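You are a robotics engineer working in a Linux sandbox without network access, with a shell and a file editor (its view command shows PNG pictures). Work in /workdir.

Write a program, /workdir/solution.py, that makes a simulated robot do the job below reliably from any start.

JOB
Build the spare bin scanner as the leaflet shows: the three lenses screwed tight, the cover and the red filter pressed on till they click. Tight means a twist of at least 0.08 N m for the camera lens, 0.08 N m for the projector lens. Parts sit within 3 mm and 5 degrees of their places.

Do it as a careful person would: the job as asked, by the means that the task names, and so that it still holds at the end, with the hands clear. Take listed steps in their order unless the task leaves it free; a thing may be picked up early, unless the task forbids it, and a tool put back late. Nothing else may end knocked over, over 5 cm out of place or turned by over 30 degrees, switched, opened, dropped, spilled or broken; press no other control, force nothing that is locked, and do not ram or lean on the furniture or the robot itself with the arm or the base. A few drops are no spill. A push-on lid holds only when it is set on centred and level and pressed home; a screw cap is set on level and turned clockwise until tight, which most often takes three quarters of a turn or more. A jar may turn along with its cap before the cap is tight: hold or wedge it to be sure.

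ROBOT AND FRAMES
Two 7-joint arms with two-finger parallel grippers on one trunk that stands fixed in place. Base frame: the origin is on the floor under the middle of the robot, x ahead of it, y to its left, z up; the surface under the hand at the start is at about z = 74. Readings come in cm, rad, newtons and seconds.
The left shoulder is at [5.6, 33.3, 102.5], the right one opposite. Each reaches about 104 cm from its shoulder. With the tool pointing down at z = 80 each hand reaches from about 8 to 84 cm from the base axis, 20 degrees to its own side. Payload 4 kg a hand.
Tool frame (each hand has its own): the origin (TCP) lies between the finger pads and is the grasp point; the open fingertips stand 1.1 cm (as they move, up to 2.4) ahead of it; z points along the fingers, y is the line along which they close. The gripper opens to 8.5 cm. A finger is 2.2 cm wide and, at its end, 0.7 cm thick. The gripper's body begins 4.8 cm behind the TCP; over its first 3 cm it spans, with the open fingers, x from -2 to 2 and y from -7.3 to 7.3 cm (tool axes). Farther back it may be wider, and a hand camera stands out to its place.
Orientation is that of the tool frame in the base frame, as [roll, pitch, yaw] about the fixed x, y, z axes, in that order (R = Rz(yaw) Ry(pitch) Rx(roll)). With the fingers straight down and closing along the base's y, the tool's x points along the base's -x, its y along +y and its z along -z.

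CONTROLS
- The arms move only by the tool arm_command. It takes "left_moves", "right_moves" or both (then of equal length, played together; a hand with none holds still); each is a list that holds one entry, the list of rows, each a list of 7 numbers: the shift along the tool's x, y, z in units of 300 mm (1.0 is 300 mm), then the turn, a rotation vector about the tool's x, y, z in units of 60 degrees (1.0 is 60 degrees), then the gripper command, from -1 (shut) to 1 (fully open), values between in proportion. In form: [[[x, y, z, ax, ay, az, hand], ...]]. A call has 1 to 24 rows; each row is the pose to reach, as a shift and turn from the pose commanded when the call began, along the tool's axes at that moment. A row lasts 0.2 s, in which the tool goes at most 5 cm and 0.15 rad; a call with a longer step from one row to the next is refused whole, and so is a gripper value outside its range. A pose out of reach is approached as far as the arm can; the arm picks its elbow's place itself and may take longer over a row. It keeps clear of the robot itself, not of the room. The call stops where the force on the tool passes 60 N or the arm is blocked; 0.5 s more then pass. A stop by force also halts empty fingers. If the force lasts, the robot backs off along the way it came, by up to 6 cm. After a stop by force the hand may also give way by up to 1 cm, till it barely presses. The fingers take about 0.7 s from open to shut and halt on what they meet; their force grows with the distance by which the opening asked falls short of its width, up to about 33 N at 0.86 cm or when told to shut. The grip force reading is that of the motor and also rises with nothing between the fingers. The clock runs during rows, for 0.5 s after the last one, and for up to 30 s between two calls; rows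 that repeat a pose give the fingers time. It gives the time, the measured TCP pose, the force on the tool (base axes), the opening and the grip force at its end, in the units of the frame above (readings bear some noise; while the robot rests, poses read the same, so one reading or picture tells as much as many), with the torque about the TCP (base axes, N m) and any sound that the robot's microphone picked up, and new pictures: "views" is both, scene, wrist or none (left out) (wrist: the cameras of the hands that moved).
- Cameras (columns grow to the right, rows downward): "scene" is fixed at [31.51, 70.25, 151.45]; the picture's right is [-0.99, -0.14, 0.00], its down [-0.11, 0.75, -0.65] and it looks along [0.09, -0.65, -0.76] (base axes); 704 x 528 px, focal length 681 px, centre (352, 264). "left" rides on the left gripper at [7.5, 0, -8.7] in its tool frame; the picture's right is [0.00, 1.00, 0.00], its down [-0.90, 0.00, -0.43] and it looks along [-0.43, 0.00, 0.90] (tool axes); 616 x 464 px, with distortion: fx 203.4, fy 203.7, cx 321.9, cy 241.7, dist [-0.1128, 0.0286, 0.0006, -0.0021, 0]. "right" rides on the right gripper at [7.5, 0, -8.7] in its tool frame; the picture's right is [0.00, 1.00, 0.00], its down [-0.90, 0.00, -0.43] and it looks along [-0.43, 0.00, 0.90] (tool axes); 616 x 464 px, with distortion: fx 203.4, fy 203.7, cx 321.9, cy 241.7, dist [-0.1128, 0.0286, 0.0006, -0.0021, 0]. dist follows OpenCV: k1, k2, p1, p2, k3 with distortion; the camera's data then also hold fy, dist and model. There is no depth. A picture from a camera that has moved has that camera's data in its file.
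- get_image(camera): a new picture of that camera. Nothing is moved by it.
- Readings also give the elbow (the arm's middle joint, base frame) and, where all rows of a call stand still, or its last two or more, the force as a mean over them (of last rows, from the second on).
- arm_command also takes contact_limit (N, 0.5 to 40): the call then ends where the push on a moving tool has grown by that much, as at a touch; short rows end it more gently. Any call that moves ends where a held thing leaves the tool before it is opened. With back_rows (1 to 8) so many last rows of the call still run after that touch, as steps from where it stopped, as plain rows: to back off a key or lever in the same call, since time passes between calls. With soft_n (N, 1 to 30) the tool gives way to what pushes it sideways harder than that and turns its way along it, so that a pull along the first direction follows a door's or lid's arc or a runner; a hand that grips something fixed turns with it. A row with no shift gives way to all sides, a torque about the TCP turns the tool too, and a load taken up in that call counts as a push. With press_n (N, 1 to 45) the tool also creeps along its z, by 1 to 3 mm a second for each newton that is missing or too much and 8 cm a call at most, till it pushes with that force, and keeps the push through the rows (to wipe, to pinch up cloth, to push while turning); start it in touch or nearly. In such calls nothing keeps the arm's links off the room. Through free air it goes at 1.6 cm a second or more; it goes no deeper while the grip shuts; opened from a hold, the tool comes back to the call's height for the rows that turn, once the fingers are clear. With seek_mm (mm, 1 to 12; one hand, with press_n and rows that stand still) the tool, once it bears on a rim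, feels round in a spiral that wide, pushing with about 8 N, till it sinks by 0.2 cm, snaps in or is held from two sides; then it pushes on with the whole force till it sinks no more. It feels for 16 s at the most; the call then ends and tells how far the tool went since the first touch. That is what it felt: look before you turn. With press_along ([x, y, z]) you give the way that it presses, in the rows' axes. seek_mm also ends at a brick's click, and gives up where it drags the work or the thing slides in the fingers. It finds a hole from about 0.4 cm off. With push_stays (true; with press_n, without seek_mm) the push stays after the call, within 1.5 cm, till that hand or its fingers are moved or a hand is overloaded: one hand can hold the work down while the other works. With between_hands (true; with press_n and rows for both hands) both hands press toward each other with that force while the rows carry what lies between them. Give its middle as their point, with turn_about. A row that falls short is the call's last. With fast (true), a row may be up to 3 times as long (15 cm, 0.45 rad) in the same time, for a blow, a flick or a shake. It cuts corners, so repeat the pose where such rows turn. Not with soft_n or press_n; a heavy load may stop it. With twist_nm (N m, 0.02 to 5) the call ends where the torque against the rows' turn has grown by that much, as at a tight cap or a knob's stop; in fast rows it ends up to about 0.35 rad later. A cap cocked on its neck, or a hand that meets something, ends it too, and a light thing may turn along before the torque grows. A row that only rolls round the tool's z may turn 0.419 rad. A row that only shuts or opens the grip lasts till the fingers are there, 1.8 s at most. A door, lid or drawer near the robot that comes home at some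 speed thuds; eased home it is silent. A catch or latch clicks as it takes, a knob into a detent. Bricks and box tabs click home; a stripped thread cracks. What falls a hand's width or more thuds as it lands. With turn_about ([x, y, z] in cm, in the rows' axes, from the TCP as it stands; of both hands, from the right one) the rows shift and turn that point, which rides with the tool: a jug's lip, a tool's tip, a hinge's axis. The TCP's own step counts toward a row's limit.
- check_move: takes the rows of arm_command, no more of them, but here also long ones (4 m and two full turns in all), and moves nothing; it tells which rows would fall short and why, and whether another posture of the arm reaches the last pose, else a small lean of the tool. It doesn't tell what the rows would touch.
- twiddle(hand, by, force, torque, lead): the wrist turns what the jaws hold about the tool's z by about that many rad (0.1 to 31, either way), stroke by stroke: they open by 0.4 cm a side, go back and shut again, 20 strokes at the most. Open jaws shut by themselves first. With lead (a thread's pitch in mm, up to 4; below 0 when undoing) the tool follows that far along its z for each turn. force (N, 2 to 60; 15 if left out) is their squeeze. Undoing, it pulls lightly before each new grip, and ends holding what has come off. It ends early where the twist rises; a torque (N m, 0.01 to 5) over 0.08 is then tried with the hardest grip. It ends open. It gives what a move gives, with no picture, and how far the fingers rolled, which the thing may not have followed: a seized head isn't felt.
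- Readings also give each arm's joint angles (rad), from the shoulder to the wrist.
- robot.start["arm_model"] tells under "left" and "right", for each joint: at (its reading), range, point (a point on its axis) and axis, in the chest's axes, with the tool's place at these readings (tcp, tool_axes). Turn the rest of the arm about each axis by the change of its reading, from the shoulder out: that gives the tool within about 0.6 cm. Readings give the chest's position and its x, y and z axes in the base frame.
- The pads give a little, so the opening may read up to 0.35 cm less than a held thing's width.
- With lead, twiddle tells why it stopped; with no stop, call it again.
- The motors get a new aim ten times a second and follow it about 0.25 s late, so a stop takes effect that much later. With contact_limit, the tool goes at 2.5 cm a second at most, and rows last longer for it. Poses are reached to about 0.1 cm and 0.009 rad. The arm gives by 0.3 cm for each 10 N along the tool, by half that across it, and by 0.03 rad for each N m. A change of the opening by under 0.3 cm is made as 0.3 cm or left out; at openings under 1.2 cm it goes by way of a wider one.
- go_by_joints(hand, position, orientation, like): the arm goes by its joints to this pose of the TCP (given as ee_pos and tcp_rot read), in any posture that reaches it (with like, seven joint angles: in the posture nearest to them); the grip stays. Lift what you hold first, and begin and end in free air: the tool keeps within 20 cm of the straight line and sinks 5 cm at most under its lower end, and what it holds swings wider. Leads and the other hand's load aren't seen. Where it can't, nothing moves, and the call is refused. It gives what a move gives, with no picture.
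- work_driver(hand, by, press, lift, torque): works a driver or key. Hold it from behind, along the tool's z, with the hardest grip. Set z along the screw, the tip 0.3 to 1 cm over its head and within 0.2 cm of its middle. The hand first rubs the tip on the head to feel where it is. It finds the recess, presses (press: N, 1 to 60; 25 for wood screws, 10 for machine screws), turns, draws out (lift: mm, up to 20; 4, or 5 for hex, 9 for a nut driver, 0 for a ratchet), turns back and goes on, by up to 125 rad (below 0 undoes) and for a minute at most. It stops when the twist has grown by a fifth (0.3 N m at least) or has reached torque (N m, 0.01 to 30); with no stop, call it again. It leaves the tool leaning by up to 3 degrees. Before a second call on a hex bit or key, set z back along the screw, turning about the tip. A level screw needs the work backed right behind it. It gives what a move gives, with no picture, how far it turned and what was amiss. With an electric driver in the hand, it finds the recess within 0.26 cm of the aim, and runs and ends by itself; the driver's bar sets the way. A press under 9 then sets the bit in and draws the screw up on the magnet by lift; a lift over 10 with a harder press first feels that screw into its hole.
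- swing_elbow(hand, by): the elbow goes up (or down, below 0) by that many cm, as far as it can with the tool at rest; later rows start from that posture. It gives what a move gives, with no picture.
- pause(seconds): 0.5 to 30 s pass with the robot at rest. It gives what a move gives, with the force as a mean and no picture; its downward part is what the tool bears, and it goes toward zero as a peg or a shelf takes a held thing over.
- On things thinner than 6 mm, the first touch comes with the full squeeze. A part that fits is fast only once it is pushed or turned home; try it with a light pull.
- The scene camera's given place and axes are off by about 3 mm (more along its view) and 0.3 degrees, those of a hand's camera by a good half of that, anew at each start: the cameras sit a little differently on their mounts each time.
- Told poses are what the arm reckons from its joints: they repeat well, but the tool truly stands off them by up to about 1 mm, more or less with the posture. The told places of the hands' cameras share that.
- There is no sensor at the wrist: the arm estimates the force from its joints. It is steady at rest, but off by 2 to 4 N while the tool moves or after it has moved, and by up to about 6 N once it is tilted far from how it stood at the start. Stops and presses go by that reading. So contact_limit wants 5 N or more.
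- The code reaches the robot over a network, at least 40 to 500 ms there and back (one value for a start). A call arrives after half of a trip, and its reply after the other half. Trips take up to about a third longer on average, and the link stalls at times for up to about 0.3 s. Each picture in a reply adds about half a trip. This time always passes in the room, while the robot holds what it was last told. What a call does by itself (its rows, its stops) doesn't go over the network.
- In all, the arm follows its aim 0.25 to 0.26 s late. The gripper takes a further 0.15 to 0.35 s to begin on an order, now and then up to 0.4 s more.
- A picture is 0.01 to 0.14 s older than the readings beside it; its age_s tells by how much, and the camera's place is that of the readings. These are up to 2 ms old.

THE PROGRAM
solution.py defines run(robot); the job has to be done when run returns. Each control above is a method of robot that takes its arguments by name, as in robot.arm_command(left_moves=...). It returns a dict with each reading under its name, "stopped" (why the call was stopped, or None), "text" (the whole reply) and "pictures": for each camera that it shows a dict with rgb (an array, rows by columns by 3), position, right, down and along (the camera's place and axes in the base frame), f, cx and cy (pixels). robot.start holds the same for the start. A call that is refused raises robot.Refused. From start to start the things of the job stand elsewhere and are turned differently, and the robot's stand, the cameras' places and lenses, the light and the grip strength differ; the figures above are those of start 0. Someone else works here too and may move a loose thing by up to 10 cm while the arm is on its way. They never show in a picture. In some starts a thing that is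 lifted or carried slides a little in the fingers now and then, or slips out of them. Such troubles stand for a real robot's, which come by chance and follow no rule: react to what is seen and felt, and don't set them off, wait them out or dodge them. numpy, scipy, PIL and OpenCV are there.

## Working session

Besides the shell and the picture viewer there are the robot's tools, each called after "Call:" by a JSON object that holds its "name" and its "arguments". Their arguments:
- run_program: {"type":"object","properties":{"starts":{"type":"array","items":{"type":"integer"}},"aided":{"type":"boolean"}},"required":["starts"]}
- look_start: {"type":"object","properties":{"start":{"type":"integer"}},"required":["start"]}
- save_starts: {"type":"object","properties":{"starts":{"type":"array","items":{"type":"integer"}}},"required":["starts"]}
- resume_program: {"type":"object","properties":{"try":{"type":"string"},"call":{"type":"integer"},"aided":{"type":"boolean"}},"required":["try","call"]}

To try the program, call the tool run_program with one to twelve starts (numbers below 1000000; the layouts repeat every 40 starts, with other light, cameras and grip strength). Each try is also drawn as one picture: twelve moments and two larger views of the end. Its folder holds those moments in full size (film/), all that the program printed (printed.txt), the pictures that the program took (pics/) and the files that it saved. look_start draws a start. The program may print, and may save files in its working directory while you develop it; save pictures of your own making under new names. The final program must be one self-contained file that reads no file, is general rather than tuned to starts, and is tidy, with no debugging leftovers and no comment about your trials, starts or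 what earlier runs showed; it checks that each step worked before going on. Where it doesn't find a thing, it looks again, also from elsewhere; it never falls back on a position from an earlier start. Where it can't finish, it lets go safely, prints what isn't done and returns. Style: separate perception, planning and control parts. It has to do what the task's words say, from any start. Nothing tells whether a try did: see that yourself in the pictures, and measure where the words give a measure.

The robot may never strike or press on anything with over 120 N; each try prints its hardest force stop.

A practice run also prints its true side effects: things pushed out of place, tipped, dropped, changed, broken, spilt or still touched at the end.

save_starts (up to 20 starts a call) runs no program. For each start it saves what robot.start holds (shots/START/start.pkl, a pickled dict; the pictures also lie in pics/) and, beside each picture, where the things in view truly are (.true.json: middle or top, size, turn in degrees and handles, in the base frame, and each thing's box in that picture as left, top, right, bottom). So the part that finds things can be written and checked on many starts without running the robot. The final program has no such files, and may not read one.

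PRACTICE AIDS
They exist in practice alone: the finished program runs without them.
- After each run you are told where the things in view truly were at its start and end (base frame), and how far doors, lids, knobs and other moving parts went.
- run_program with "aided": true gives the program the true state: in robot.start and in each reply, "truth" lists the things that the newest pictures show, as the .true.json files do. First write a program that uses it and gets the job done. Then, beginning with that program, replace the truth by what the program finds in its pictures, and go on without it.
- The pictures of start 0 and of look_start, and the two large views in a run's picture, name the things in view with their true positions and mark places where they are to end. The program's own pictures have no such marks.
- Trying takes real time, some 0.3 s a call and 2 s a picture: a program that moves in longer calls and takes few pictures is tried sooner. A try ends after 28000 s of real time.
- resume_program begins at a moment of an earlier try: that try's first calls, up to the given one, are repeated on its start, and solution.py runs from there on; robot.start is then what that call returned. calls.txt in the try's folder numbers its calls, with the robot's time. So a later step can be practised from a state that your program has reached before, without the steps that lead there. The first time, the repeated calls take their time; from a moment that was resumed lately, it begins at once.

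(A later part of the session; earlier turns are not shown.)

```bash
cd /workdir && cat src/10_geometry.py src/20_shapes.py
```

```text
"""Builds the spare bin scanner as its leaflet shows.

Parts of this file: geometry, shapes, perception, planning, control, the job.
Lengths are in cm, angles in rad; a pose is a 4 x 4 matrix in the base frame.
"""
import contextlib
import copy
import itertools
from collections import Counter
from dataclasses import dataclass, field, replace
from functools import cached_property, lru_cache

import cv2
import numpy as np
from scipy.spatial.transform import Rotation

cv2.setNumThreads(1)

# ======================================================================
# Geometry
# ======================================================================

UP = np.array([0.0, 0.0, 1.0])
DEG = np.pi / 180


def pose(at=(0, 0, 0), turn=(0, 0, 0)):
    """Pose from a place and a rotation vector; both may be stacks."""
    at, turn = np.broadcast_arrays(np.asarray(at, float), np.asarray(turn, float))
    out = np.zeros(at.shape[:-1] + (4, 4))
    out[..., :3, :3] = Rotation.from_rotvec(turn.reshape(-1, 3).copy()).as_matrix().reshape(at.shape + (3,))
    out[..., :3, 3] = at
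    out[..., 3, 3] = 1
    return out


def flat_pose(x, y, z, yaw):
    return pose((x, y, z), (0, 0, yaw))


def inverse(T):
    return np.linalg.inv(T)


def apply(T, points):
    return np.asarray(points, float) @ np.swapaxes(T[..., :3, :3], -1, -2) + (
        T[..., None, :3, 3] if T.ndim > 2 else T[:3, 3])


def shifted(T, by):
    out = T.copy()
    out[..., :3, 3] += by
    return out


def turned(T, turn, about=None):
    """T turned by a rotation vector (base axes) about a point, by default its own origin."""
    about = T[..., :3, 3] if about is None else np.asarray(about, float)
    return pose(about, turn) @ pose(-about) @ T


def rotation_vector(R):
    return Rotation.from_matrix(R).as_rotvec()


def turn_between(A, B):
    """Rotation vector (base axes) that takes the axes of A to those of B."""
    return rotation_vector(B[..., :3, :3] @ np.swapaxes(A[..., :3, :3], -1, -2))


def yaw_of(T):
    return np.arctan2(T[..., 1, 0], T[..., 0, 0])


def tilt_of(T):
    return np.arccos(np.clip(T[..., 2, 2], -1, 1))


def length(v):
    return np.sqrt(np.sum(np.square(v), axis=-1))


def unit(v):
    return v / (length(v)[..., None] + 1e-9)


def distance(A, B):
    return length(A[..., :3, 3] - B[..., :3, 3])


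def wrap(angle, period=2 * np.pi):
    return (angle + period / 2) % period - period / 2


def ramp(x, zero, one):
    return np.clip((x - zero) / (one - zero), 0, 1)


def turn_onto(a, b):
    """Shortest rotation vector that takes the direction a to b."""
    axis = np.cross(a, b)
    if length(axis) < 1e-6:
        axis = np.cross(a, (0.3, 0.5, 0.8))
    return unit(axis) * np.arccos(np.clip(a @ b, -1, 1))


def lattice(lo, hi, step):
    """Points that fill a box, its faces included."""
    ticks = [np.linspace(a, b, int(np.ceil((b - a) / step - 1e-6)) + 1) for a, b in zip(lo, hi)]
    return np.stack(np.meshgrid(*ticks, indexing='ij'), -1).reshape(-1, len(ticks))


def box_clearance(points, lo, hi):
    """Distance of points from a box; below zero inside it."""
    out = np.maximum(np.asarray(lo) - points, points - np.asarray(hi))
    return length(np.maximum(out, 0)) + np.minimum(out.max(-1), 0)


# ======================================================================
# Shapes: what the things look like, each in its own frame (z up from its foot)
# ======================================================================

class Shape:
    """Solids (boxes, upright drums) with the edges and coloured patches that a camera sees."""

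    def __init__(self, name, step, symmetry=1, colour=None):
        self.name, self.step, self.colour = name, step, colour
        self.symmetry = symmetry                # like places round its z; 0 for a round thing
        self.boxes, self.drums = [], []
        self.edges = np.zeros((0, 8))           # point, direction, length, weight
        self.flanks = np.zeros((0, 3))          # radius, height, length: outlines of the drums
        self.patches = np.zeros((0, 7))         # point, normal, +1 if it has the thing's colour or -1
        self.textures = np.zeros((0, 7))        # point, normal, +1 if the surface is plain there or -1 if ribbed

    def line(self, a, b, weight=1.0):
        a, b = np.array(a, float), np.array(b, float)
        n = max(1, round(length(b - a) / self.step))
        rows = [[*(a + (b - a) * (i + 0.5) / n), *unit(b - a), length(b - a) / n, weight] for i in range(n)]
        self.edges = np.vstack([self.edges, rows])
        return self

    def rectangle(self, x, y, half_x, half_y, z, weight=1.0):
        corners = [(x + i * half_x, y + j * half_y, z) for i, j in ((-1, -1), (1, -1), (1, 1), (-1, 1))]
        for a, b in zip(corners, corners[1:] + corners[:1]):
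            self.line(a, b, weight)
        return self

    def circle(self, radius, z, x=0.0, weight=1.0):
        n = 4 * max(3, round(np.pi * radius / self.step / 2))
        rows = [[x + radius * np.cos(a), radius * np.sin(a), z, -np.sin(a), np.cos(a), 0, 2 * np.pi * radius / n, weight]
                for a in 2 * np.pi * (np.arange(n) + 0.5) / n]
        self.edges = np.vstack([self.edges, rows])
        return self

    def solid(self, lo, hi):
        self.boxes.append((np.array(lo, float), np.array(hi, float)))
        return self

    def block(self, half_x, half_y, z0, z1, foot=1.0):
        self.solid((-half_x, -half_y, z0), (half_x, half_y, z1)).rectangle(0, 0, half_x, half_y, z1)
        if foot:
            self.rectangle(0, 0, half_x, half_y, z0, foot)
            for x, y in itertools.product((-half_x, half_x), (-half_y, half_y)):
                self.line((x, y, z0), (x, y, z1))
        return self

    def drum(self, radius, z0, z1, foot=1.0):
        self.drums.append((radius, z0, z1))
        n = max(1, round((z1 - z0) / self.step * 1.5))
        self.flanks = np.vstack([self.flanks, [[radius, z0 + (z1 - z0) * (i + 0.5) / n, (z1 - z0) / n] for i in range(n)]])
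        return self.circle(radius, z1).circle(radius, z0, weight=foot)

    def _samples(self, points, sign):
        points = np.array(list(points), float)
        steps = 0.02 * np.eye(3)
        normals = unit(self.clearance(points[:, None] + steps) - self.clearance(points[:, None] - steps))
        return np.c_[points, normals, np.full(len(points), sign)]

    def paint(self, points, sign=1):
        self.patches = np.vstack([self.patches, self._samples(points, sign)])
        return self

    def plain(self, points, sign=1):
        self.textures = np.vstack([self.textures, self._samples(points, sign)])
        return self

    def hulls(self):
        """The corners of each solid."""
        round_ = [[(r * np.cos(a), r * np.sin(a), z) for a in np.arange(16) * np.pi / 8 for z in (z0, z1)]
                  for r, z0, z1 in self.drums]
        return [np.array(list(itertools.product(*zip(lo, hi)))) for lo, hi in self.boxes] + [np.array(h) for h in round_]

    @cached_property
    def corners(self):
        return np.vstack(self.hulls())

    @cached_property
    def size(self):
        return np.ptp(self.corners, axis=0)

    @cached_property
    def middle(self):
        return self.corners.min(0) + self.size / 2

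    @cached_property
    def skin(self):
        """Points spread over the surface."""
        blocks = [lattice(lo, hi, 0.7) for lo, hi in self.boxes]
        rings = [(r * np.cos(a), r * np.sin(a), z) for r, z0, z1 in self.drums
                 for a in np.arange(16) * np.pi / 8 for z in lattice([z0], [z1], 0.7)[:, 0]]
        points = np.vstack(blocks + [np.reshape(rings, (-1, 3))])
        return points[self.clearance(points) > -0.01]

    def clearance(self, points):
        """Distance of points (own frame) from the solids."""
        each = [box_clearance(points, lo, hi) for lo, hi in self.boxes]
        if self.drums:
            section = np.stack([length(points[..., :2]), points[..., 2]], -1)
            each += [box_clearance(section, (-r, z0), (r, z1)) for r, z0, z1 in self.drums]
        return np.min(each, axis=0)

    def hides(self, points, eye, skin=0.04):
        """Which points (own frame) the solids hide from an eye."""
        ray = eye - points
        ray = np.where(np.abs(ray) < 1e-6, 1e-6, ray)
        hidden = np.zeros(ray.shape[:-1], bool)
        for lo, hi in self.boxes:
            a, b = (lo + skin - points) / ray, (hi - skin - points) / ray
            near, far = np.minimum(a, b), np.maximum(a, b)
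            enter = np.maximum(np.maximum(near[..., 0], near[..., 1]), near[..., 2])
            leave = np.minimum(np.minimum(far[..., 0], far[..., 1]), far[..., 2])
            hidden |= leave > np.maximum(enter, 0)
        x, y, z = points[..., 0], points[..., 1], points[..., 2]
        run = ray[..., 0] ** 2 + ray[..., 1] ** 2
        closest = -(x * ray[..., 0] + y * ray[..., 1]) / run
        for radius, z0, z1 in self.drums:
            reach = np.sqrt(np.maximum(closest ** 2 - (x * x + y * y - (radius - skin) ** 2) / run, 0))
            a, b = (z0 + skin - z) / ray[..., 2], (z1 - skin - z) / ray[..., 2]
            enter = np.maximum(closest - reach, np.minimum(a, b))
            hidden |= np.minimum(closest + reach, np.maximum(a, b)) > np.maximum(enter, 0)
        return hidden

    def outline(self, eyes):
        """Edge points, directions, lengths and weights as seen from each of a stack of eyes."""
        rows = np.broadcast_to(self.edges, (len(eyes),) + self.edges.shape)
        if self.drums:
            radius, z, size = np.tile(self.flanks, (2, 1)).T
            side = np.repeat((1, -1), len(self.flanks))
            away = length(eyes[:, :2])[:, None]
            angle = np.arctan2(eyes[:, 1], eyes[:, 0])[:, None] + side * np.arccos(np.minimum(radius / (away + 1e-6), 1))
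            flanks = np.broadcast_arrays(radius * np.cos(angle), radius * np.sin(angle), z, 0, 0, 1, size, away > radius)
            rows = np.concatenate([rows, np.stack(flanks, -1)], axis=1)
        rows = rows.astype(np.float32)
        return rows[..., :3], rows[..., 3:6], rows[..., 6], rows[..., 7] * ~self.hides(rows[..., :3], eyes[:, None])


@dataclass(eq=False)
class Thing:
    shape: Shape
    pose: np.ndarray
    share: float = 1.0                          # how much of its shape the pictures bore out
    views: tuple = ()                           # the pictures that showed it, unless it rests flat

    @property
    def middle(self):
        return apply(self.pose, self.shape.middle)

    def clearance(self, points):
        return self.shape.clearance(apply(inverse(self.pose), points))


def face_points(half_x, half_y, z0, z1, inset=0.4):
    """A few points on each face of a block."""
    xs, ys, zs = (-half_x + inset, half_x - inset), (-half_y + inset, half_y - inset), (z0 + inset, z1 - inset)
    return [p for axes in (((-half_x, half_x), ys, zs), (xs, (-half_y, half_y), zs), (xs, ys, (z0, z1)))
            for p in itertools.product(*axes)]


def ring_points(radius, *heights):
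    return [(radius * np.cos(a), radius * np.sin(a), z) for a in np.arange(10) * np.pi / 5 for z in heights]


def module_shape(name, half_x, half_y, ring, symmetry, colour):
    shape = Shape(name, 0.7, symmetry, colour).block(half_x, half_y, 0, 3.0).drum(ring, 3.0, 3.7, foot=0.5)
    shape.plain(p for inset in (0.7, 1.2) for p in face_points(half_x, half_y, 0, 3.0, inset) if p[2] < 3)
    shape.plain(ring_points(0.4, 0)[::3])
    return shape.circle(ring - 0.24, 3.7).circle(0.38, 3.05).paint(face_points(half_x, half_y, 0, 3.0, 0.35))


def heat_sink_shape():
    """Nine fins on a plain base."""
    shape = Shape('heat sink', 0.7, 2, 'orange').solid((-1.2, -2.0, 0), (1.2, 2.0, 2.8)).rectangle(0, 0, 1.2, 2.0, 0)
    slots = (np.arange(8) - 3.5) * 0.475
    for y, weight in [(-2.0, 1.0), (2.0, 1.0)] + [(y + side, 0.15) for y in slots for side in (-0.135, 0.135)]:
        shape.line((-1.2, y, 2.8), (1.2, y, 2.8), weight)
        for x in (-1.2, 1.2):
            shape.line((x, y, 0.8 * (weight < 1)), (x, y, 2.8), weight)
    for x, y in itertools.product((-1.2, 1.2), slots):
        shape.line((x, y - 0.135, 0.8), (x, y + 0.135, 0.8), 2.0).line((x, y + 0.14, 2.8), (x, y + 0.34, 2.8), 1.0)
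    ys = np.linspace(-1.5, 1.5, 7)
    shape.plain([(x, y, z) for y in ys for x, z in ((-1.2, 0.4), (1.2, 0.4), (-0.6, 0), (0.6, 0))])
    shape.plain([(x, y, z) for y in (-2.0, 2.0) for x in (-0.6, 0.6) for z in (0.7, 2.1)])
    shape.plain([(x, y, z) for y in ys for x, z in ((-1.2, 1.2), (1.2, 1.2), (-1.2, 2.4), (1.2, 2.4), (-0.8, 2.8), (0.8, 2.8))], -1)
    return shape.paint(face_points(1.2, 2.0, 0, 2.8))


def card_shape(colour):
    """A card with its contacts along the foot and its chips above them, alike on both faces."""
    shape = Shape(colour + ' card', 0.5, 2, colour).block(0.1, 2.0, 0, 3.0).solid((-0.2, -0.7, 1.6), (0.2, 0.7, 2.8))
    for side in (-1, 1):
        chip = [(0.2 * side, y, z) for y, z in ((-0.7, 1.6), (0.7, 1.6), (0.7, 2.8), (-0.7, 2.8))]
        for a, b in zip(chip, chip[1:] + chip[:1]):
            shape.line(a, b, 0.7)
        shape.line((0.1 * side, -1.8, 0.62), (0.1 * side, 1.8, 0.62), 0.7)
        shape.paint([(0.1 * side, y, 1.15) for y in (-1.5, -0.5, 0.5, 1.5)] + [(0.1 * side, y, 2.6) for y in (-1.4, 1.4)])
        shape.paint([(0.2 * side, y, 2.2) for y in (-0.3, 0.3)] + [(0.1 * side, y, 0.35) for y in (-1.2, 1.2)], -1)
    return shape


SLOTS = (-7.2, 6.74)                            # the cards' slots along the chassis


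def chassis_shape():
    shape = Shape('chassis', 0.8).block(15.0, 4.0, 0, 0.6, foot=0)
    shape.solid((-13.8, -2.8, 0), (13.8, 2.8, 1.6)).solid((-13.5, -2.5, 0), (13.5, 2.5, 2.2))
    for x, half_x, half_y in ((-11, 1.55, 1.55), (11, 1.55, 1.55), (-2.5, 2.3, 1.9), (2.93, 1.3, 2.1)):
        shape.rectangle(x, 0, half_x, half_y, 2.2)
    for x in SLOTS:
        shape.rectangle(x, 0, 0.2, 2.1, 2.2).rectangle(x, -3.4, 0.8, 0.4, 0.62)
    return shape


def cover_shape():
    shape = Shape('cover', 0.7, colour='dark').block(13.8, 2.8, 0, 3.0, foot=0.3)
    shape.paint(lattice((-13, -2.1, 3.0), (13, 2.1, 3.0), 4.2))
    return shape.circle(1.3, 3.0, -11).circle(1.3, 3.0, 11).circle(1.45, 3.0, -2.5)


def scanner_shape():
    """The chassis with its cover on."""
    shape = Shape('scanner', 0.7).block(15.0, 4.0, 0, 0.6, foot=0).solid((-13.8, -2.8, 0), (13.8, 2.8, 4.6))
    for x in SLOTS:
        shape.rectangle(x, -3.4, 0.8, 0.4, 0.62)
    return shape.rectangle(0, 0, 13.8, 2.8, 4.6).circle(1.3, 4.6, -11).circle(1.3, 4.6, 11).circle(1.45, 4.6, -2.5)


def board_shape():
    """The kit board with its card rack and its strip for the lenses."""
    shape = Shape('kit board', 1.5).block(31.0, 16.5, 0, 1.0, foot=0)
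    shape.solid((-28.2, -7.0, 0), (-26.2, 9.0, 2.1)).rectangle(-27.2, 1.0, 1.0, 8.0, 2.1)
    return shape.solid((19.3, -5.7, 0), (22.7, 13.3, 1.4)).rectangle(21.0, 3.8, 1.7, 9.5, 1.4, 0.5)


def basket_shape():
    shape = Shape('basket', 1.2, 2).solid((-12.5, -16.0, 0), (12.5, 16.0, 7.0)).solid((-11.5, -13.0, 0), (11.5, 13.0, 9.5))
    for side in (-1, 1):
        shape.line((12.3 * side, -14, 7.0), (12.3 * side, 14, 7.0)).line((-10.5, 15.7 * side, 7.0), (10.5, 15.7 * side, 7.0))
    return shape


CAMERA_MODULE = module_shape('camera module', 1.45, 1.45, 1.2, 4, 'orange').paint(ring_points(1.08, 3.7), -1)
PROJECTOR_MODULE = module_shape('projector module', 2.2, 1.8, 1.32, 2, 'pale')
HEAT_SINK = heat_sink_shape()
GREEN_CARD, BLUE_CARD = card_shape('green'), card_shape('blue')
CAMERA_LENS = (Shape('camera lens', 0.6, 0, 'black').drum(0.8, 0, 0.45, foot=0.6).drum(1.47, 0.45, 3.3)
               .circle(1.05, 3.3, weight=0.7).circle(1.49, 1.2, weight=0.7).circle(1.49, 1.4, weight=0.7)
               .paint(ring_points(1.47, 0.85, 2.0, 2.9)).paint(ring_points(0.8, 0.15), -1))
PROJECTOR_LENS = (Shape('projector lens', 0.6, 0, 'silver').drum(0.9, 0, 0.45, foot=0.6).drum(1.68, 0.45, 3.3)
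                  .drum(1.4, 3.3, 3.9, foot=0.5).circle(0.98, 3.9)
                  .paint(ring_points(1.68, 1.0, 2.8) + ring_points(1.2, 3.9)))
FILTER = (Shape('filter', 0.6, 0, 'red').drum(1.73, 0, 1.3).circle(1.3, 1.3)
          .paint(ring_points(1.73, 0.6) + ring_points(1.55, 0, 1.3)))
CHASSIS, COVER, SCANNER = chassis_shape(), cover_shape(), scanner_shape()
BOARD, BASKET = board_shape(), basket_shape()
LEAFLET = Shape('leaflet', 2.0).solid((-21.5, 0, 0), (21.5, 10.0, 30.0))
LEAFLET_LEAN = pose(turn=(-27 * DEG, 0, 0))             # about its foot edge
SHOULDER = Shape('shoulder', 2.0, 0).drum(9.0, -34.0, 8.0)
CARDS, LENSES = (GREEN_CARD, BLUE_CARD), (CAMERA_LENS, PROJECTOR_LENS)

TABLE_TOP, BOARD_TOP = 74.0, 75.0


# The gripper, in its tool frame.

FULL_OPENING = 8.5


def fingertip(opening):
    """How far the fingertips stand ahead of the TCP."""
    swing = 0.656 - (FULL_OPENING - opening) / 11.42
    return 1.1 + 5.3 * (np.sqrt(1 - swing ** 2) - 0.755)


def finger_boxes(opening):
    half, tip = opening / 2, fingertip(opening)
    one = [((-1.1, half, tip - 3.8), (1.1, half + 0.75, tip)),
           ((-1.35, half + 0.7, tip - 3.8), (1.35, half + 1.45, tip - 1.7)),
           ((-1.95, half + 0.2, tip - 5.8), (1.95, half + 2.2, tip - 3.7)),
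           ((-1.95, half + 1.0, tip - 6.5), (1.95, half + 3.1, tip - 4.6)),
           ((-1.95, 0.6, -9.0), (1.95, max(half + 3.1, 6.2), tip - 6.4))]
    return one + [((lo[0], -hi[1], lo[2]), (hi[0], -lo[1], hi[2])) for lo, hi in one]


HAND_BOXES = [((-3.2, -4.3, -14.0), (3.2, 4.3, -6.2)),          # body
              ((-4.7, -4.7, -34.0), (4.7, 4.7, -12.5)),         # wrist
              ((3.0, -2.5, -13.5), (10.5, 2.5, -7.6)),          # camera
              ((4.0, -5.0, -22.0), (9.0, 5.0, -13.5))]          # housing behind it
```

```bash
cd /workdir && cat src/30_views.py src/40_search.py
```

```text
# ======================================================================
# Perception: pictures
# ======================================================================

def sample(image, uv):
    """Bilinear values of an image at pixel places; zero outside it."""
    flat = uv.reshape(-1, 2).astype(np.float32)
    padded = np.concatenate([flat, np.zeros((-len(flat) % 512, 2), np.float32)]).reshape(-1, 512, 2)
    values = cv2.remap(image, padded, None, cv2.INTER_LINEAR).reshape((-1,) + image.shape[2:])
    return values[:len(flat)].reshape(uv.shape[:-1] + image.shape[2:])


@dataclass
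class Camera:
    """What has been learnt about a hand's camera."""
    mount: np.ndarray = field(default_factory=pose)         # correction of its told pose
    grey: np.ndarray = field(default_factory=lambda: np.float32([135, 135, 135]))


class View:
    """A hand camera's picture, with the place of the camera and of the tool that carries it."""

    def __init__(self, picture, tool, opening, source):
        self.rgb, self.tool, self.opening = picture['rgb'], tool, opening
        self.focal = np.array([picture['f'], picture.get('fy', picture['f'])], np.float32)
        self.centre = np.array([picture['cx'], picture['cy']], np.float32)
        self.lens = [float(k) for k in picture.get('dist', np.zeros(5))]
        self.told = pose(picture['position'])
        self.told[:3, :3] = Rotation.from_matrix(np.array([picture[k] for k in ('right', 'down', 'along')]).T).as_matrix()
        self.source = source
        self.clear = self._clear_of_fingers()
        self.screens = []                       # things that may stand in the way

    @property
    def camera(self):
        return self.told @ self.source.mount

    @property
    def eye(self):
        return self.camera[:3, 3]

    def pixels(self, local):
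        """Pixel places of points given in the camera's axes; far outside for what it cannot see."""
        depth = np.maximum(local[..., 2], 1e-3)
        x, y = np.clip(local[..., 0] / depth, -3, 3), np.clip(local[..., 1] / depth, -3, 3)
        k1, k2, p1, p2, k3 = self.lens
        r = x * x + y * y
        radial = np.where(r < 5, 1 + r * (k1 + r * (k2 + r * k3)), 9)
        bent = np.stack([x * radial + 2 * p1 * x * y + p2 * (r + 2 * x * x),
                         y * radial + 2 * p2 * x * y + p1 * (r + 2 * y * y)], -1)
        return bent * self.focal + self.centre

    def project(self, points):
        return self.pixels(apply(inverse(self.camera), points).astype(np.float32))

    def sees(self, points):
        points = np.asarray(points, float)
        return (sample(self.clear, self.project(points)) > 200) & ~self.screened(points)

    def blank(self, mask, hulls, margin):
        """Clears the outlines of convex solids (base frame) in a mask."""
        for corners in hulls:
            pairs = np.array(list(itertools.combinations(range(len(corners)), 2)) if len(corners) == 8 else [(0, 0)])
            between = [corners[pairs[:, 0]] * s + corners[pairs[:, 1]] * (1 - s) for s in (0.25, 0.5, 0.75)]
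            outline = cv2.convexHull(np.round(self.project(np.vstack([corners] + between))).astype(np.int32))
            cv2.fillConvexPoly(mask, outline, 0)
            cv2.polylines(mask, [outline], True, 0, 2 * margin + 1)
        return mask

    def _clear_of_fingers(self):
        mask = np.zeros(self.rgb.shape[:2], np.uint8)
        mask[4:-4, 4:-4] = 255
        boxes = finger_boxes(self.opening) + [((-3.2, -4.3, -8.0), (3.2, 4.3, -6.2))]
        return self.blank(mask, [apply(self.tool, list(itertools.product(*zip(*box)))) for box in boxes], 2)

    def without(self, things):
        """A copy of this view that ignores the parts of the picture that show these things."""
        other = copy.copy(self)
        other.clear = self.blank(self.clear.copy(), [apply(t.pose, h) for t in things for h in t.shape.hulls()], 2)
        return other

    def among(self, things):
        """A copy of this view that knows what these things hide."""
        other = copy.copy(self)
        other.screens = things
        return other

    def screened(self, points):
        hidden = np.zeros(points.shape[:-1], bool)
        for thing in self.screens:
            to_thing = inverse(thing.pose)
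            hidden |= thing.shape.hides(apply(to_thing, points), apply(to_thing, self.eye), skin=0.08)
        return hidden

    def slopes(self):
        """Colour gradient tensor (xx, xy, yy), in units of the picture's grain."""
        if id(self.rgb) not in SLOPES:
            smooth = cv2.GaussianBlur(np.sqrt(self.rgb.astype(np.float32) + 20), (0, 0), 0.6)
            gx, gy = cv2.Scharr(smooth, -1, 1, 0), cv2.Scharr(smooth, -1, 0, 1)
            ones = np.ones((1, 3), np.float32)
            tensor = cv2.merge([cv2.transform(a * b, ones) for a, b in ((gx, gx), (gx, gy), (gy, gy))])
            grain = np.median(tensor[::4, ::4, 0] + tensor[::4, ::4, 2])
            SLOPES[id(self.rgb)] = (self.rgb, tensor / np.float32(grain + 4.0))
            if len(SLOPES) > 6:
                del SLOPES[next(iter(SLOPES))]
        return SLOPES[id(self.rgb)][1]

    def plainness(self, uv):
        """How even the picture is round pixel places, from 0 to 1."""
        tensor = sample(self.slopes(), uv)
        return ramp(np.sqrt(tensor[..., 0] + tensor[..., 2]), 7.0, 2.5)

    def colours(self, uv):
        """Colours at pixel places, with the kit board's grey as (1, 1, 1)."""
        return (sample(self.rgb, uv + 0.35) / np.float32(2) + sample(self.rgb, uv - 0.35) / np.float32(2) + 4) / (self.source.grey + 4)


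SLOPES = {}


def likeness(colours, name):
    """How much colours (relative to the board's grey) look like the named one, from 0 to 1."""
    r, g, b = colours[..., 0], colours[..., 1], colours[..., 2]
    light = (r + g + b) / 3
    warm, greenish = (r - b) / (r + b + 0.1), (g - (r + b) / 2) / (light + 0.05)
    yellowish = (g - b) / np.maximum(r - b, 0.05)
    plain = ramp(np.abs(warm), 0.26, 0.17) * ramp(np.abs(greenish), 0.15, 0.08)
    return {
        'orange': lambda: ramp(warm, 0.1, 0.24) * ramp(yellowish, 0.12, 0.22) * ramp(r / g, 1.03, 1.15),
        'red': lambda: ramp(warm, 0.12, 0.25) * ramp(yellowish, 0.24, 0.14),
        'green': lambda: ramp(greenish, 0.12, 0.28) * np.maximum(ramp(light, 0.8, 0.55), ramp(greenish, 0.3, 0.45)),
        'blue': lambda: ramp(warm, -0.1, -0.22),
        'black': lambda: ramp(light, 0.7, 0.48) * ramp(np.abs(warm), 0.3, 0.2) * ramp(greenish, 0.22, 0.12),
        'paper': lambda: ramp(light, 0.95, 1.15) * ramp(np.abs(greenish), 0.12, 0.07),
        'dark': lambda: ramp(light, 1.1, 0.9) * ramp(greenish, 0.12, 0.07),
        'pale': lambda: (0.6 * ramp(light, 0.45, 0.7) + 0.4 * ramp(light, 1.05, 1.25)) * plain,
        'silver': lambda: ramp(light, 0.45, 0.8) * plain,
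    }[name]()


# ======================================================================
# Perception: fitting a shape to the edges in pictures
# ======================================================================

def edge_strength(view, uv, normal):
    """How strongly the picture changes across a line through uv with this normal (0 to 1), and the raw slope."""
    xx, xy, yy = np.moveaxis(sample(view.slopes(), uv), -1, 0)
    nx, ny = normal[..., 0], normal[..., 1]
    across = xx * nx * nx + 2 * xy * nx * ny + yy * ny * ny
    slope = np.sqrt(np.maximum(across - 3 * (xx + yy - across), 0))
    return slope / (slope + 2.5), slope


class Traces:
    """The edge points of a shape at a stack of poses, as one view shows them."""

    def __init__(self, shape, poses, view):
        to_camera = (inverse(view.camera) @ poses).astype(np.float32)
        points, along, size, weight = shape.outline(inverse(to_camera)[:, :3, 3])
        local = apply(to_camera, points).astype(np.float32)
        along = along @ np.swapaxes(to_camera[:, :3, :3], 1, 2)
        across = np.cross(unit(local), along)
        facing = length(across)
        across /= facing[..., None] + 1e-6
        self.view, self.local, self.uv = view, local, view.pixels(local)
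        tangent = unit(view.pixels(local + 0.05 * along) - self.uv)
        self.normal = np.stack([-tangent[..., 1], tangent[..., 0]], -1)
        self.gain = np.sum((view.pixels(local + 0.05 * across) - self.uv) * self.normal, -1) / 0.05
        self.pull = across * self.gain[..., None]           # pixels along the normal for each cm, camera axes
        self.weight = weight * facing * size * (sample(view.clear, self.uv) > 200)
        if view.screens:
            self.weight *= ~view.screened(apply(poses, points))

    def match(self, reach):
        """Pixel offsets to the likeliest edge within reach (pixels), and the trust in each."""
        offsets, trust = np.zeros((2,) + self.weight.shape, np.float32)
        live = self.weight > 0
        if not live.any():
            return offsets, trust
        step = max(0.7, reach / 5)
        ticks = np.arange(-np.ceil(reach / step) - 1, np.ceil(reach / step) + 2, dtype=np.float32) * step
        normal = self.normal[live][:, None]
        strength, slope = edge_strength(self.view, self.uv[live][:, None] + ticks[:, None] * normal, normal)
        peaks = (slope[:, 1:-1] >= slope[:, :-2]) & (slope[:, 1:-1] > slope[:, 2:])
        merit = peaks * strength[:, 1:-1] ** 2 * np.exp(-0.5 * (ticks[1:-1] / (0.7 * reach)) ** 2)
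        rows, best = np.arange(len(merit)), merit.argmax(1)
        before, top, after = slope[rows, best], slope[rows, best + 1], slope[rows, best + 2]
        offsets[live] = ticks[best + 1] + step * np.clip(0.5 * (after - before) / (2 * top - before - after + 1e-6), -1, 1)
        trust[live] = merit[rows, best]
        return offsets, trust * self.weight / (1 + (offsets / (0.5 * reach)) ** 2)

    def support(self):
        return edge_strength(self.view, self.uv, self.normal)[0]


ANYHOW = (3.0, 3.0, 3.0, 1.0, 1.0, 1.0)             # leeway of a fit: cm along, rad about x, y, z
STANDING = (3.0, 3.0, 0.001, 1e-4, 1e-4, 1.0)


def refine(shape, poses, views, reaches, leeway=ANYHOW, axes=np.eye(3)):
    """Moves a stack of poses so that the shape's edges fall on the pictures' edges.

    The leeway, along and about the given axes, tells how far the poses are expected to be off.
    """
    spread = np.kron(np.eye(2), axes)
    stiffness = spread @ np.diag(0.1 / np.square(leeway)) @ spread.T
    moved = np.zeros((len(poses), 6))
    for reach in reaches:
        middle = apply(poses, [shape.middle])[:, 0]
        normal = np.tile(stiffness + np.diag([0.5] * 3 + [2.0] * 3), (len(poses), 1, 1))
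        pull = -moved @ stiffness
        for view in views:
            traces = Traces(shape, poses, view)
            offsets, trust = traces.match(reach)
            lever = traces.local - apply(inverse(view.camera), middle)[:, None].astype(np.float32)
            to_base = view.camera[:3, :3].T.astype(np.float32)
            rows = np.concatenate([traces.pull @ to_base, np.cross(lever, traces.pull) @ to_base], -1)
            weighted = np.swapaxes(rows * trust[..., None], 1, 2)
            normal += weighted @ rows
            pull += (weighted @ offsets[..., None])[..., 0]
        step = np.linalg.solve(normal, pull[..., None])[..., 0]
        poses = shifted(turned(poses, step[:, 3:], middle), step[:, :3])
        moved += step
    return poses


def misfit(shape, poses, view, samples, measure):
    """The share of a shape's surface samples at which a measure on the picture is not as their sign says."""
    own, eyes = samples[:, :3], apply(inverse(poses), [view.eye])
    points = apply(poses, own)
    weight = ramp(np.sum(unit(eyes - own) * samples[:, 3:6], -1), 0.2, 0.7) * ~shape.hides(own, eyes) * view.sees(points)
    wrong = 0.5 - samples[:, 6] * (measure(view.project(points)) - 0.5)
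    return np.sum(weight * wrong, 1) / (weight.sum(1) + 1.5)


def judge(shape, poses, views):
    """For a stack of poses: a score to rank them by, the share of the shape that the pictures bear out,
    and the length of edge that a picture should show."""
    score, found, sought = np.zeros((3, len(poses)))
    for view in views:
        traces = Traces(shape, poses, view)
        backed, drawn = np.sum(traces.weight * traces.support(), 1), traces.weight.sum(1)
        wrong = 0
        if shape.colour:
            wrong += misfit(shape, poses, view, shape.patches, lambda uv: likeness(view.colours(uv), shape.colour))
        if len(shape.textures):
            wrong += 0.7 * misfit(shape, poses, view, shape.textures, view.plainness)
        score += backed - (0.35 + 0.4 * wrong) * drawn
        found += backed * (1 - 0.5 * wrong)
        sought += drawn
    return score / len(views), found / np.maximum(sought, 5.0), sought / len(views)


def calibrate(shape, T, views):
    """Finds how a camera truly sits on its hand, from its views of one standing thing; gives the thing's pose."""
    mount = views[0].source.mount
    stiffness = np.diag(0.1 / np.square([0.2] * 3 + [0.004] * 3 + [3.0, 3.0, 1.0]))
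    for reach in (4, 3, 2.5, 2, 1.5, 1.5):
        normal = stiffness.copy()
        pull = -stiffness @ np.r_[mount[:3, 3], rotation_vector(mount[:3, :3]), 0, 0, 0]
        for view in views:
            traces = Traces(shape, T[None], view)
            offsets, trust = (a[0] for a in traces.match(reach))
            local, along = traces.local[0], traces.pull[0]
            to_base = view.camera[:3, :3].T
            turning = np.cross(local - apply(inverse(view.camera), T[:3, 3]), along) @ to_base
            rows = np.c_[-along, -np.cross(local, along), (along @ to_base)[:, :2], turning[:, 2]]
            normal += (rows.T * trust) @ rows
            pull += (rows.T * trust) @ offsets
        step = np.linalg.solve(normal, pull)
        mount[:] = mount @ pose(step[:3], step[3:6])
        T = shifted(turned(T, UP * step[8]), (step[6], step[7], 0))
    return T


# ======================================================================
# Perception: searching the table
# ======================================================================

class Level:
    """A level plane, divided into cells, on which pictures are laid as if seen from above."""

    def __init__(self, middle, half, z, cell=0.3):
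        xs, ys = (middle[i] + np.arange(-half[i], half[i], cell) for i in (0, 1))
        self.points, self.cell = np.stack(np.meshgrid(xs, ys, [z]), -1)[:, :, 0], cell

    def lay(self, view):
        """A view's colours in the cells, and how well it sees each."""
        uv = view.project(self.points)
        seen = cv2.erode((sample(view.clear, uv) > 200).astype(np.float32), np.ones((3, 3)))
        return view.colours(uv), seen * (20 / length(self.points - view.eye)).astype(np.float32) ** 3

    def mean(self, views, feature):
        """Mean over the views of a feature of the laid pictures; zero where none sees."""
        total, weights = 0, 1e-3
        for view in views:
            colours, weight = self.lay(view)
            total, weights = total + np.atleast_3d(feature(colours)) * weight[..., None], weights + weight[..., None]
        return total / weights

    def smooth(self, values, width):
        return cv2.GaussianBlur(values, (0, 0), width / self.cell)

    def peaks(self, values, apart, count, least):
        """The cells of the highest values that lie some way apart."""
        values, out = values.copy(), []
        while len(out) < count and values.max() > least:
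            out.append(np.unravel_index(values.argmax(), values.shape))
            cv2.circle(values, (int(out[-1][1]), int(out[-1][0])), int(apart / self.cell), least, -1)
        return out

    def sweep(self, maps, stencil, yaws, count):
        """The best flat poses of a stencil: a function of the yaw that gives points and their weights on the maps."""
        best, best_yaw = np.full(maps.shape[:2], -1e6, np.float32), np.zeros(maps.shape[:2])
        layers = [np.ascontiguousarray(layer, np.float32) for layer in np.moveaxis(maps, -1, 0)]
        for yaw in yaws:
            points, weights = stencil(yaw)
            cells = np.round(apply(flat_pose(0, 0, 0, yaw), points)[:, :2] / self.cell).astype(int)
            reach = np.abs(cells).max(0)
            kernel = np.zeros((2 * reach[1] + 1, 2 * reach[0] + 1, len(layers)), np.float32)
            np.add.at(kernel, (cells[:, 1] + reach[1], cells[:, 0] + reach[0]), weights)
            score = sum(cv2.filter2D(layer, -1, kernel[..., i], borderType=cv2.BORDER_CONSTANT)
                        for i, layer in enumerate(layers))
            best_yaw[score > best] = yaw
            best = np.maximum(best, score)
        return [flat_pose(*self.points[cell], best_yaw[cell]) for cell in self.peaks(best, 1.5, count, 0)]


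def slope_tensor(colours):
    roots = np.sqrt(colours + np.float32(0.15))
    gx, gy = cv2.Sobel(roots, -1, 1, 0), cv2.Sobel(roots, -1, 0, 1)
    return np.stack([(gx * gx).sum(-1), (gx * gy).sum(-1), (gy * gy).sum(-1)], -1)


def edge_directions(colours):
    """Edges as vectors at twice the angle of their normal, of length 0 to 1."""
    xx, xy, yy = np.moveaxis(slope_tensor(colours), -1, 0)
    return np.stack([xx - yy, 2 * xy], -1) / (xx + yy + 0.05)[..., None]


def find_flat(shape, views, middle, half, foot, height, yaws, count=3):
    """Searches a stretch of the table for a large standing thing by its edges at one height: pose and its share."""
    edges = shape.edges[np.abs(shape.edges[:, 2] - height) < 0.01]
    margin = length(edges[:, :2]).max()
    level = Level(middle, np.add(half, margin), foot + height, 0.4)

    def stencil(yaw):
        twice = 2 * (np.arctan2(edges[:, 4], edges[:, 3]) + yaw)
        return edges[:, :3], -np.c_[np.cos(twice), np.sin(twice)]

    maps = level.smooth(level.mean(views, edge_directions), 0.3)
    poses = [shifted(T, -UP * height) for T in level.sweep(maps, stencil, yaws, 4 * count)
             if np.all(np.abs(T[:2, 3] - middle[:2]) < half)][:count]
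    if not poses:
        return None, 0.0
    if shape.symmetry == 1 and np.ptp(yaws) > 2:
        poses += [turned(T, UP * np.pi) for T in poses]
    poses = refine(shape, np.array(poses), views, (6, 4, 3, 2, 1.5), STANDING)
    score, share, _ = judge(shape, poses, views)
    return poses[score.argmax()], share[score.argmax()]


def find_board(views):
    return find_flat(BOARD, views, (50, 0), (20, 25), TABLE_TOP, 1.0, np.arange(-110, -69, 1.5) * DEG)


def find_on_board(shape, views, board):
    """The cover, or the chassis with or without it."""
    height = 3.0 if shape is COVER else 0.6
    return find_flat(shape, views, board[:2, 3], (24, 30), BOARD_TOP, height, np.arange(0, 180, 2.5) * DEG)


def find_basket(views, board):
    return find_flat(BASKET, views, apply(board, (-48, 19, 0))[:2], (10, 6), TABLE_TOP, 7.0,
                     yaw_of(board) + np.arange(-6, 7, 1.5) * DEG)[0]


def find_leaflet(views, board):
    """The leaflet's leaning sheet, by its foot edge: paper behind, none in front."""
    level = Level(apply(board, (0, 24, 0)), (12, 40), TABLE_TOP, 0.4)
    paper = level.mean(views, lambda colours: likeness(colours, 'paper'))
    behind, around = lattice((-20.8, 0.3, 0), (20.8, 1.5, 0), 0.6), lattice((-23, -1.2, 0), (23, -0.4, 0), 0.8)
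    ends = np.vstack([lattice((x - 1, 0, 0), (x + 1, 1, 0), 0.4) for x in (-23, 23)])
    weights = np.r_[np.ones(len(behind)), -np.ones(len(around) + len(ends))][:, None]
    found = level.sweep(paper, lambda yaw: (np.vstack([behind, around, ends]), weights),
                        yaw_of(board) + np.arange(-20, 21, 1.5) * DEG, 1)
    return found[0] @ LEAFLET_LEAN if found else None


def find_cloth(views, board):
    """The folded shirt beside the board, as a block."""
    level = Level(apply(board, (48, 10, 0)), (30, 16), TABLE_TOP + 2, 0.4)
    cloth = (level.mean(views, lambda colours: likeness(colours, 'orange'))[..., 0] > 0.6).astype(np.uint8)
    cells = level.points[cv2.morphologyEx(cloth, cv2.MORPH_OPEN, np.ones((15, 15))) > 0]
    if not len(cells):
        return None
    lo, hi = cells.min(0), cells.max(0)
    return Shape('shirt', 2.0).solid((lo[0], lo[1], TABLE_TOP), (hi[0], hi[1], TABLE_TOP + 4.0))


def board_grey(views):
    """The colour that a camera gives to the kit board, which is most of what is not green before the robot."""
    points = lattice((32, -25, BOARD_TOP), (62, 25, BOARD_TOP), 1.0)
    colours = np.vstack([sample(view.rgb, view.project(points))[view.sees(points)] for view in views]).astype(np.float32)
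    return np.median(colours[colours[:, 1] < 1.09 * (colours[:, 0] + colours[:, 2]) / 2], axis=0)
```

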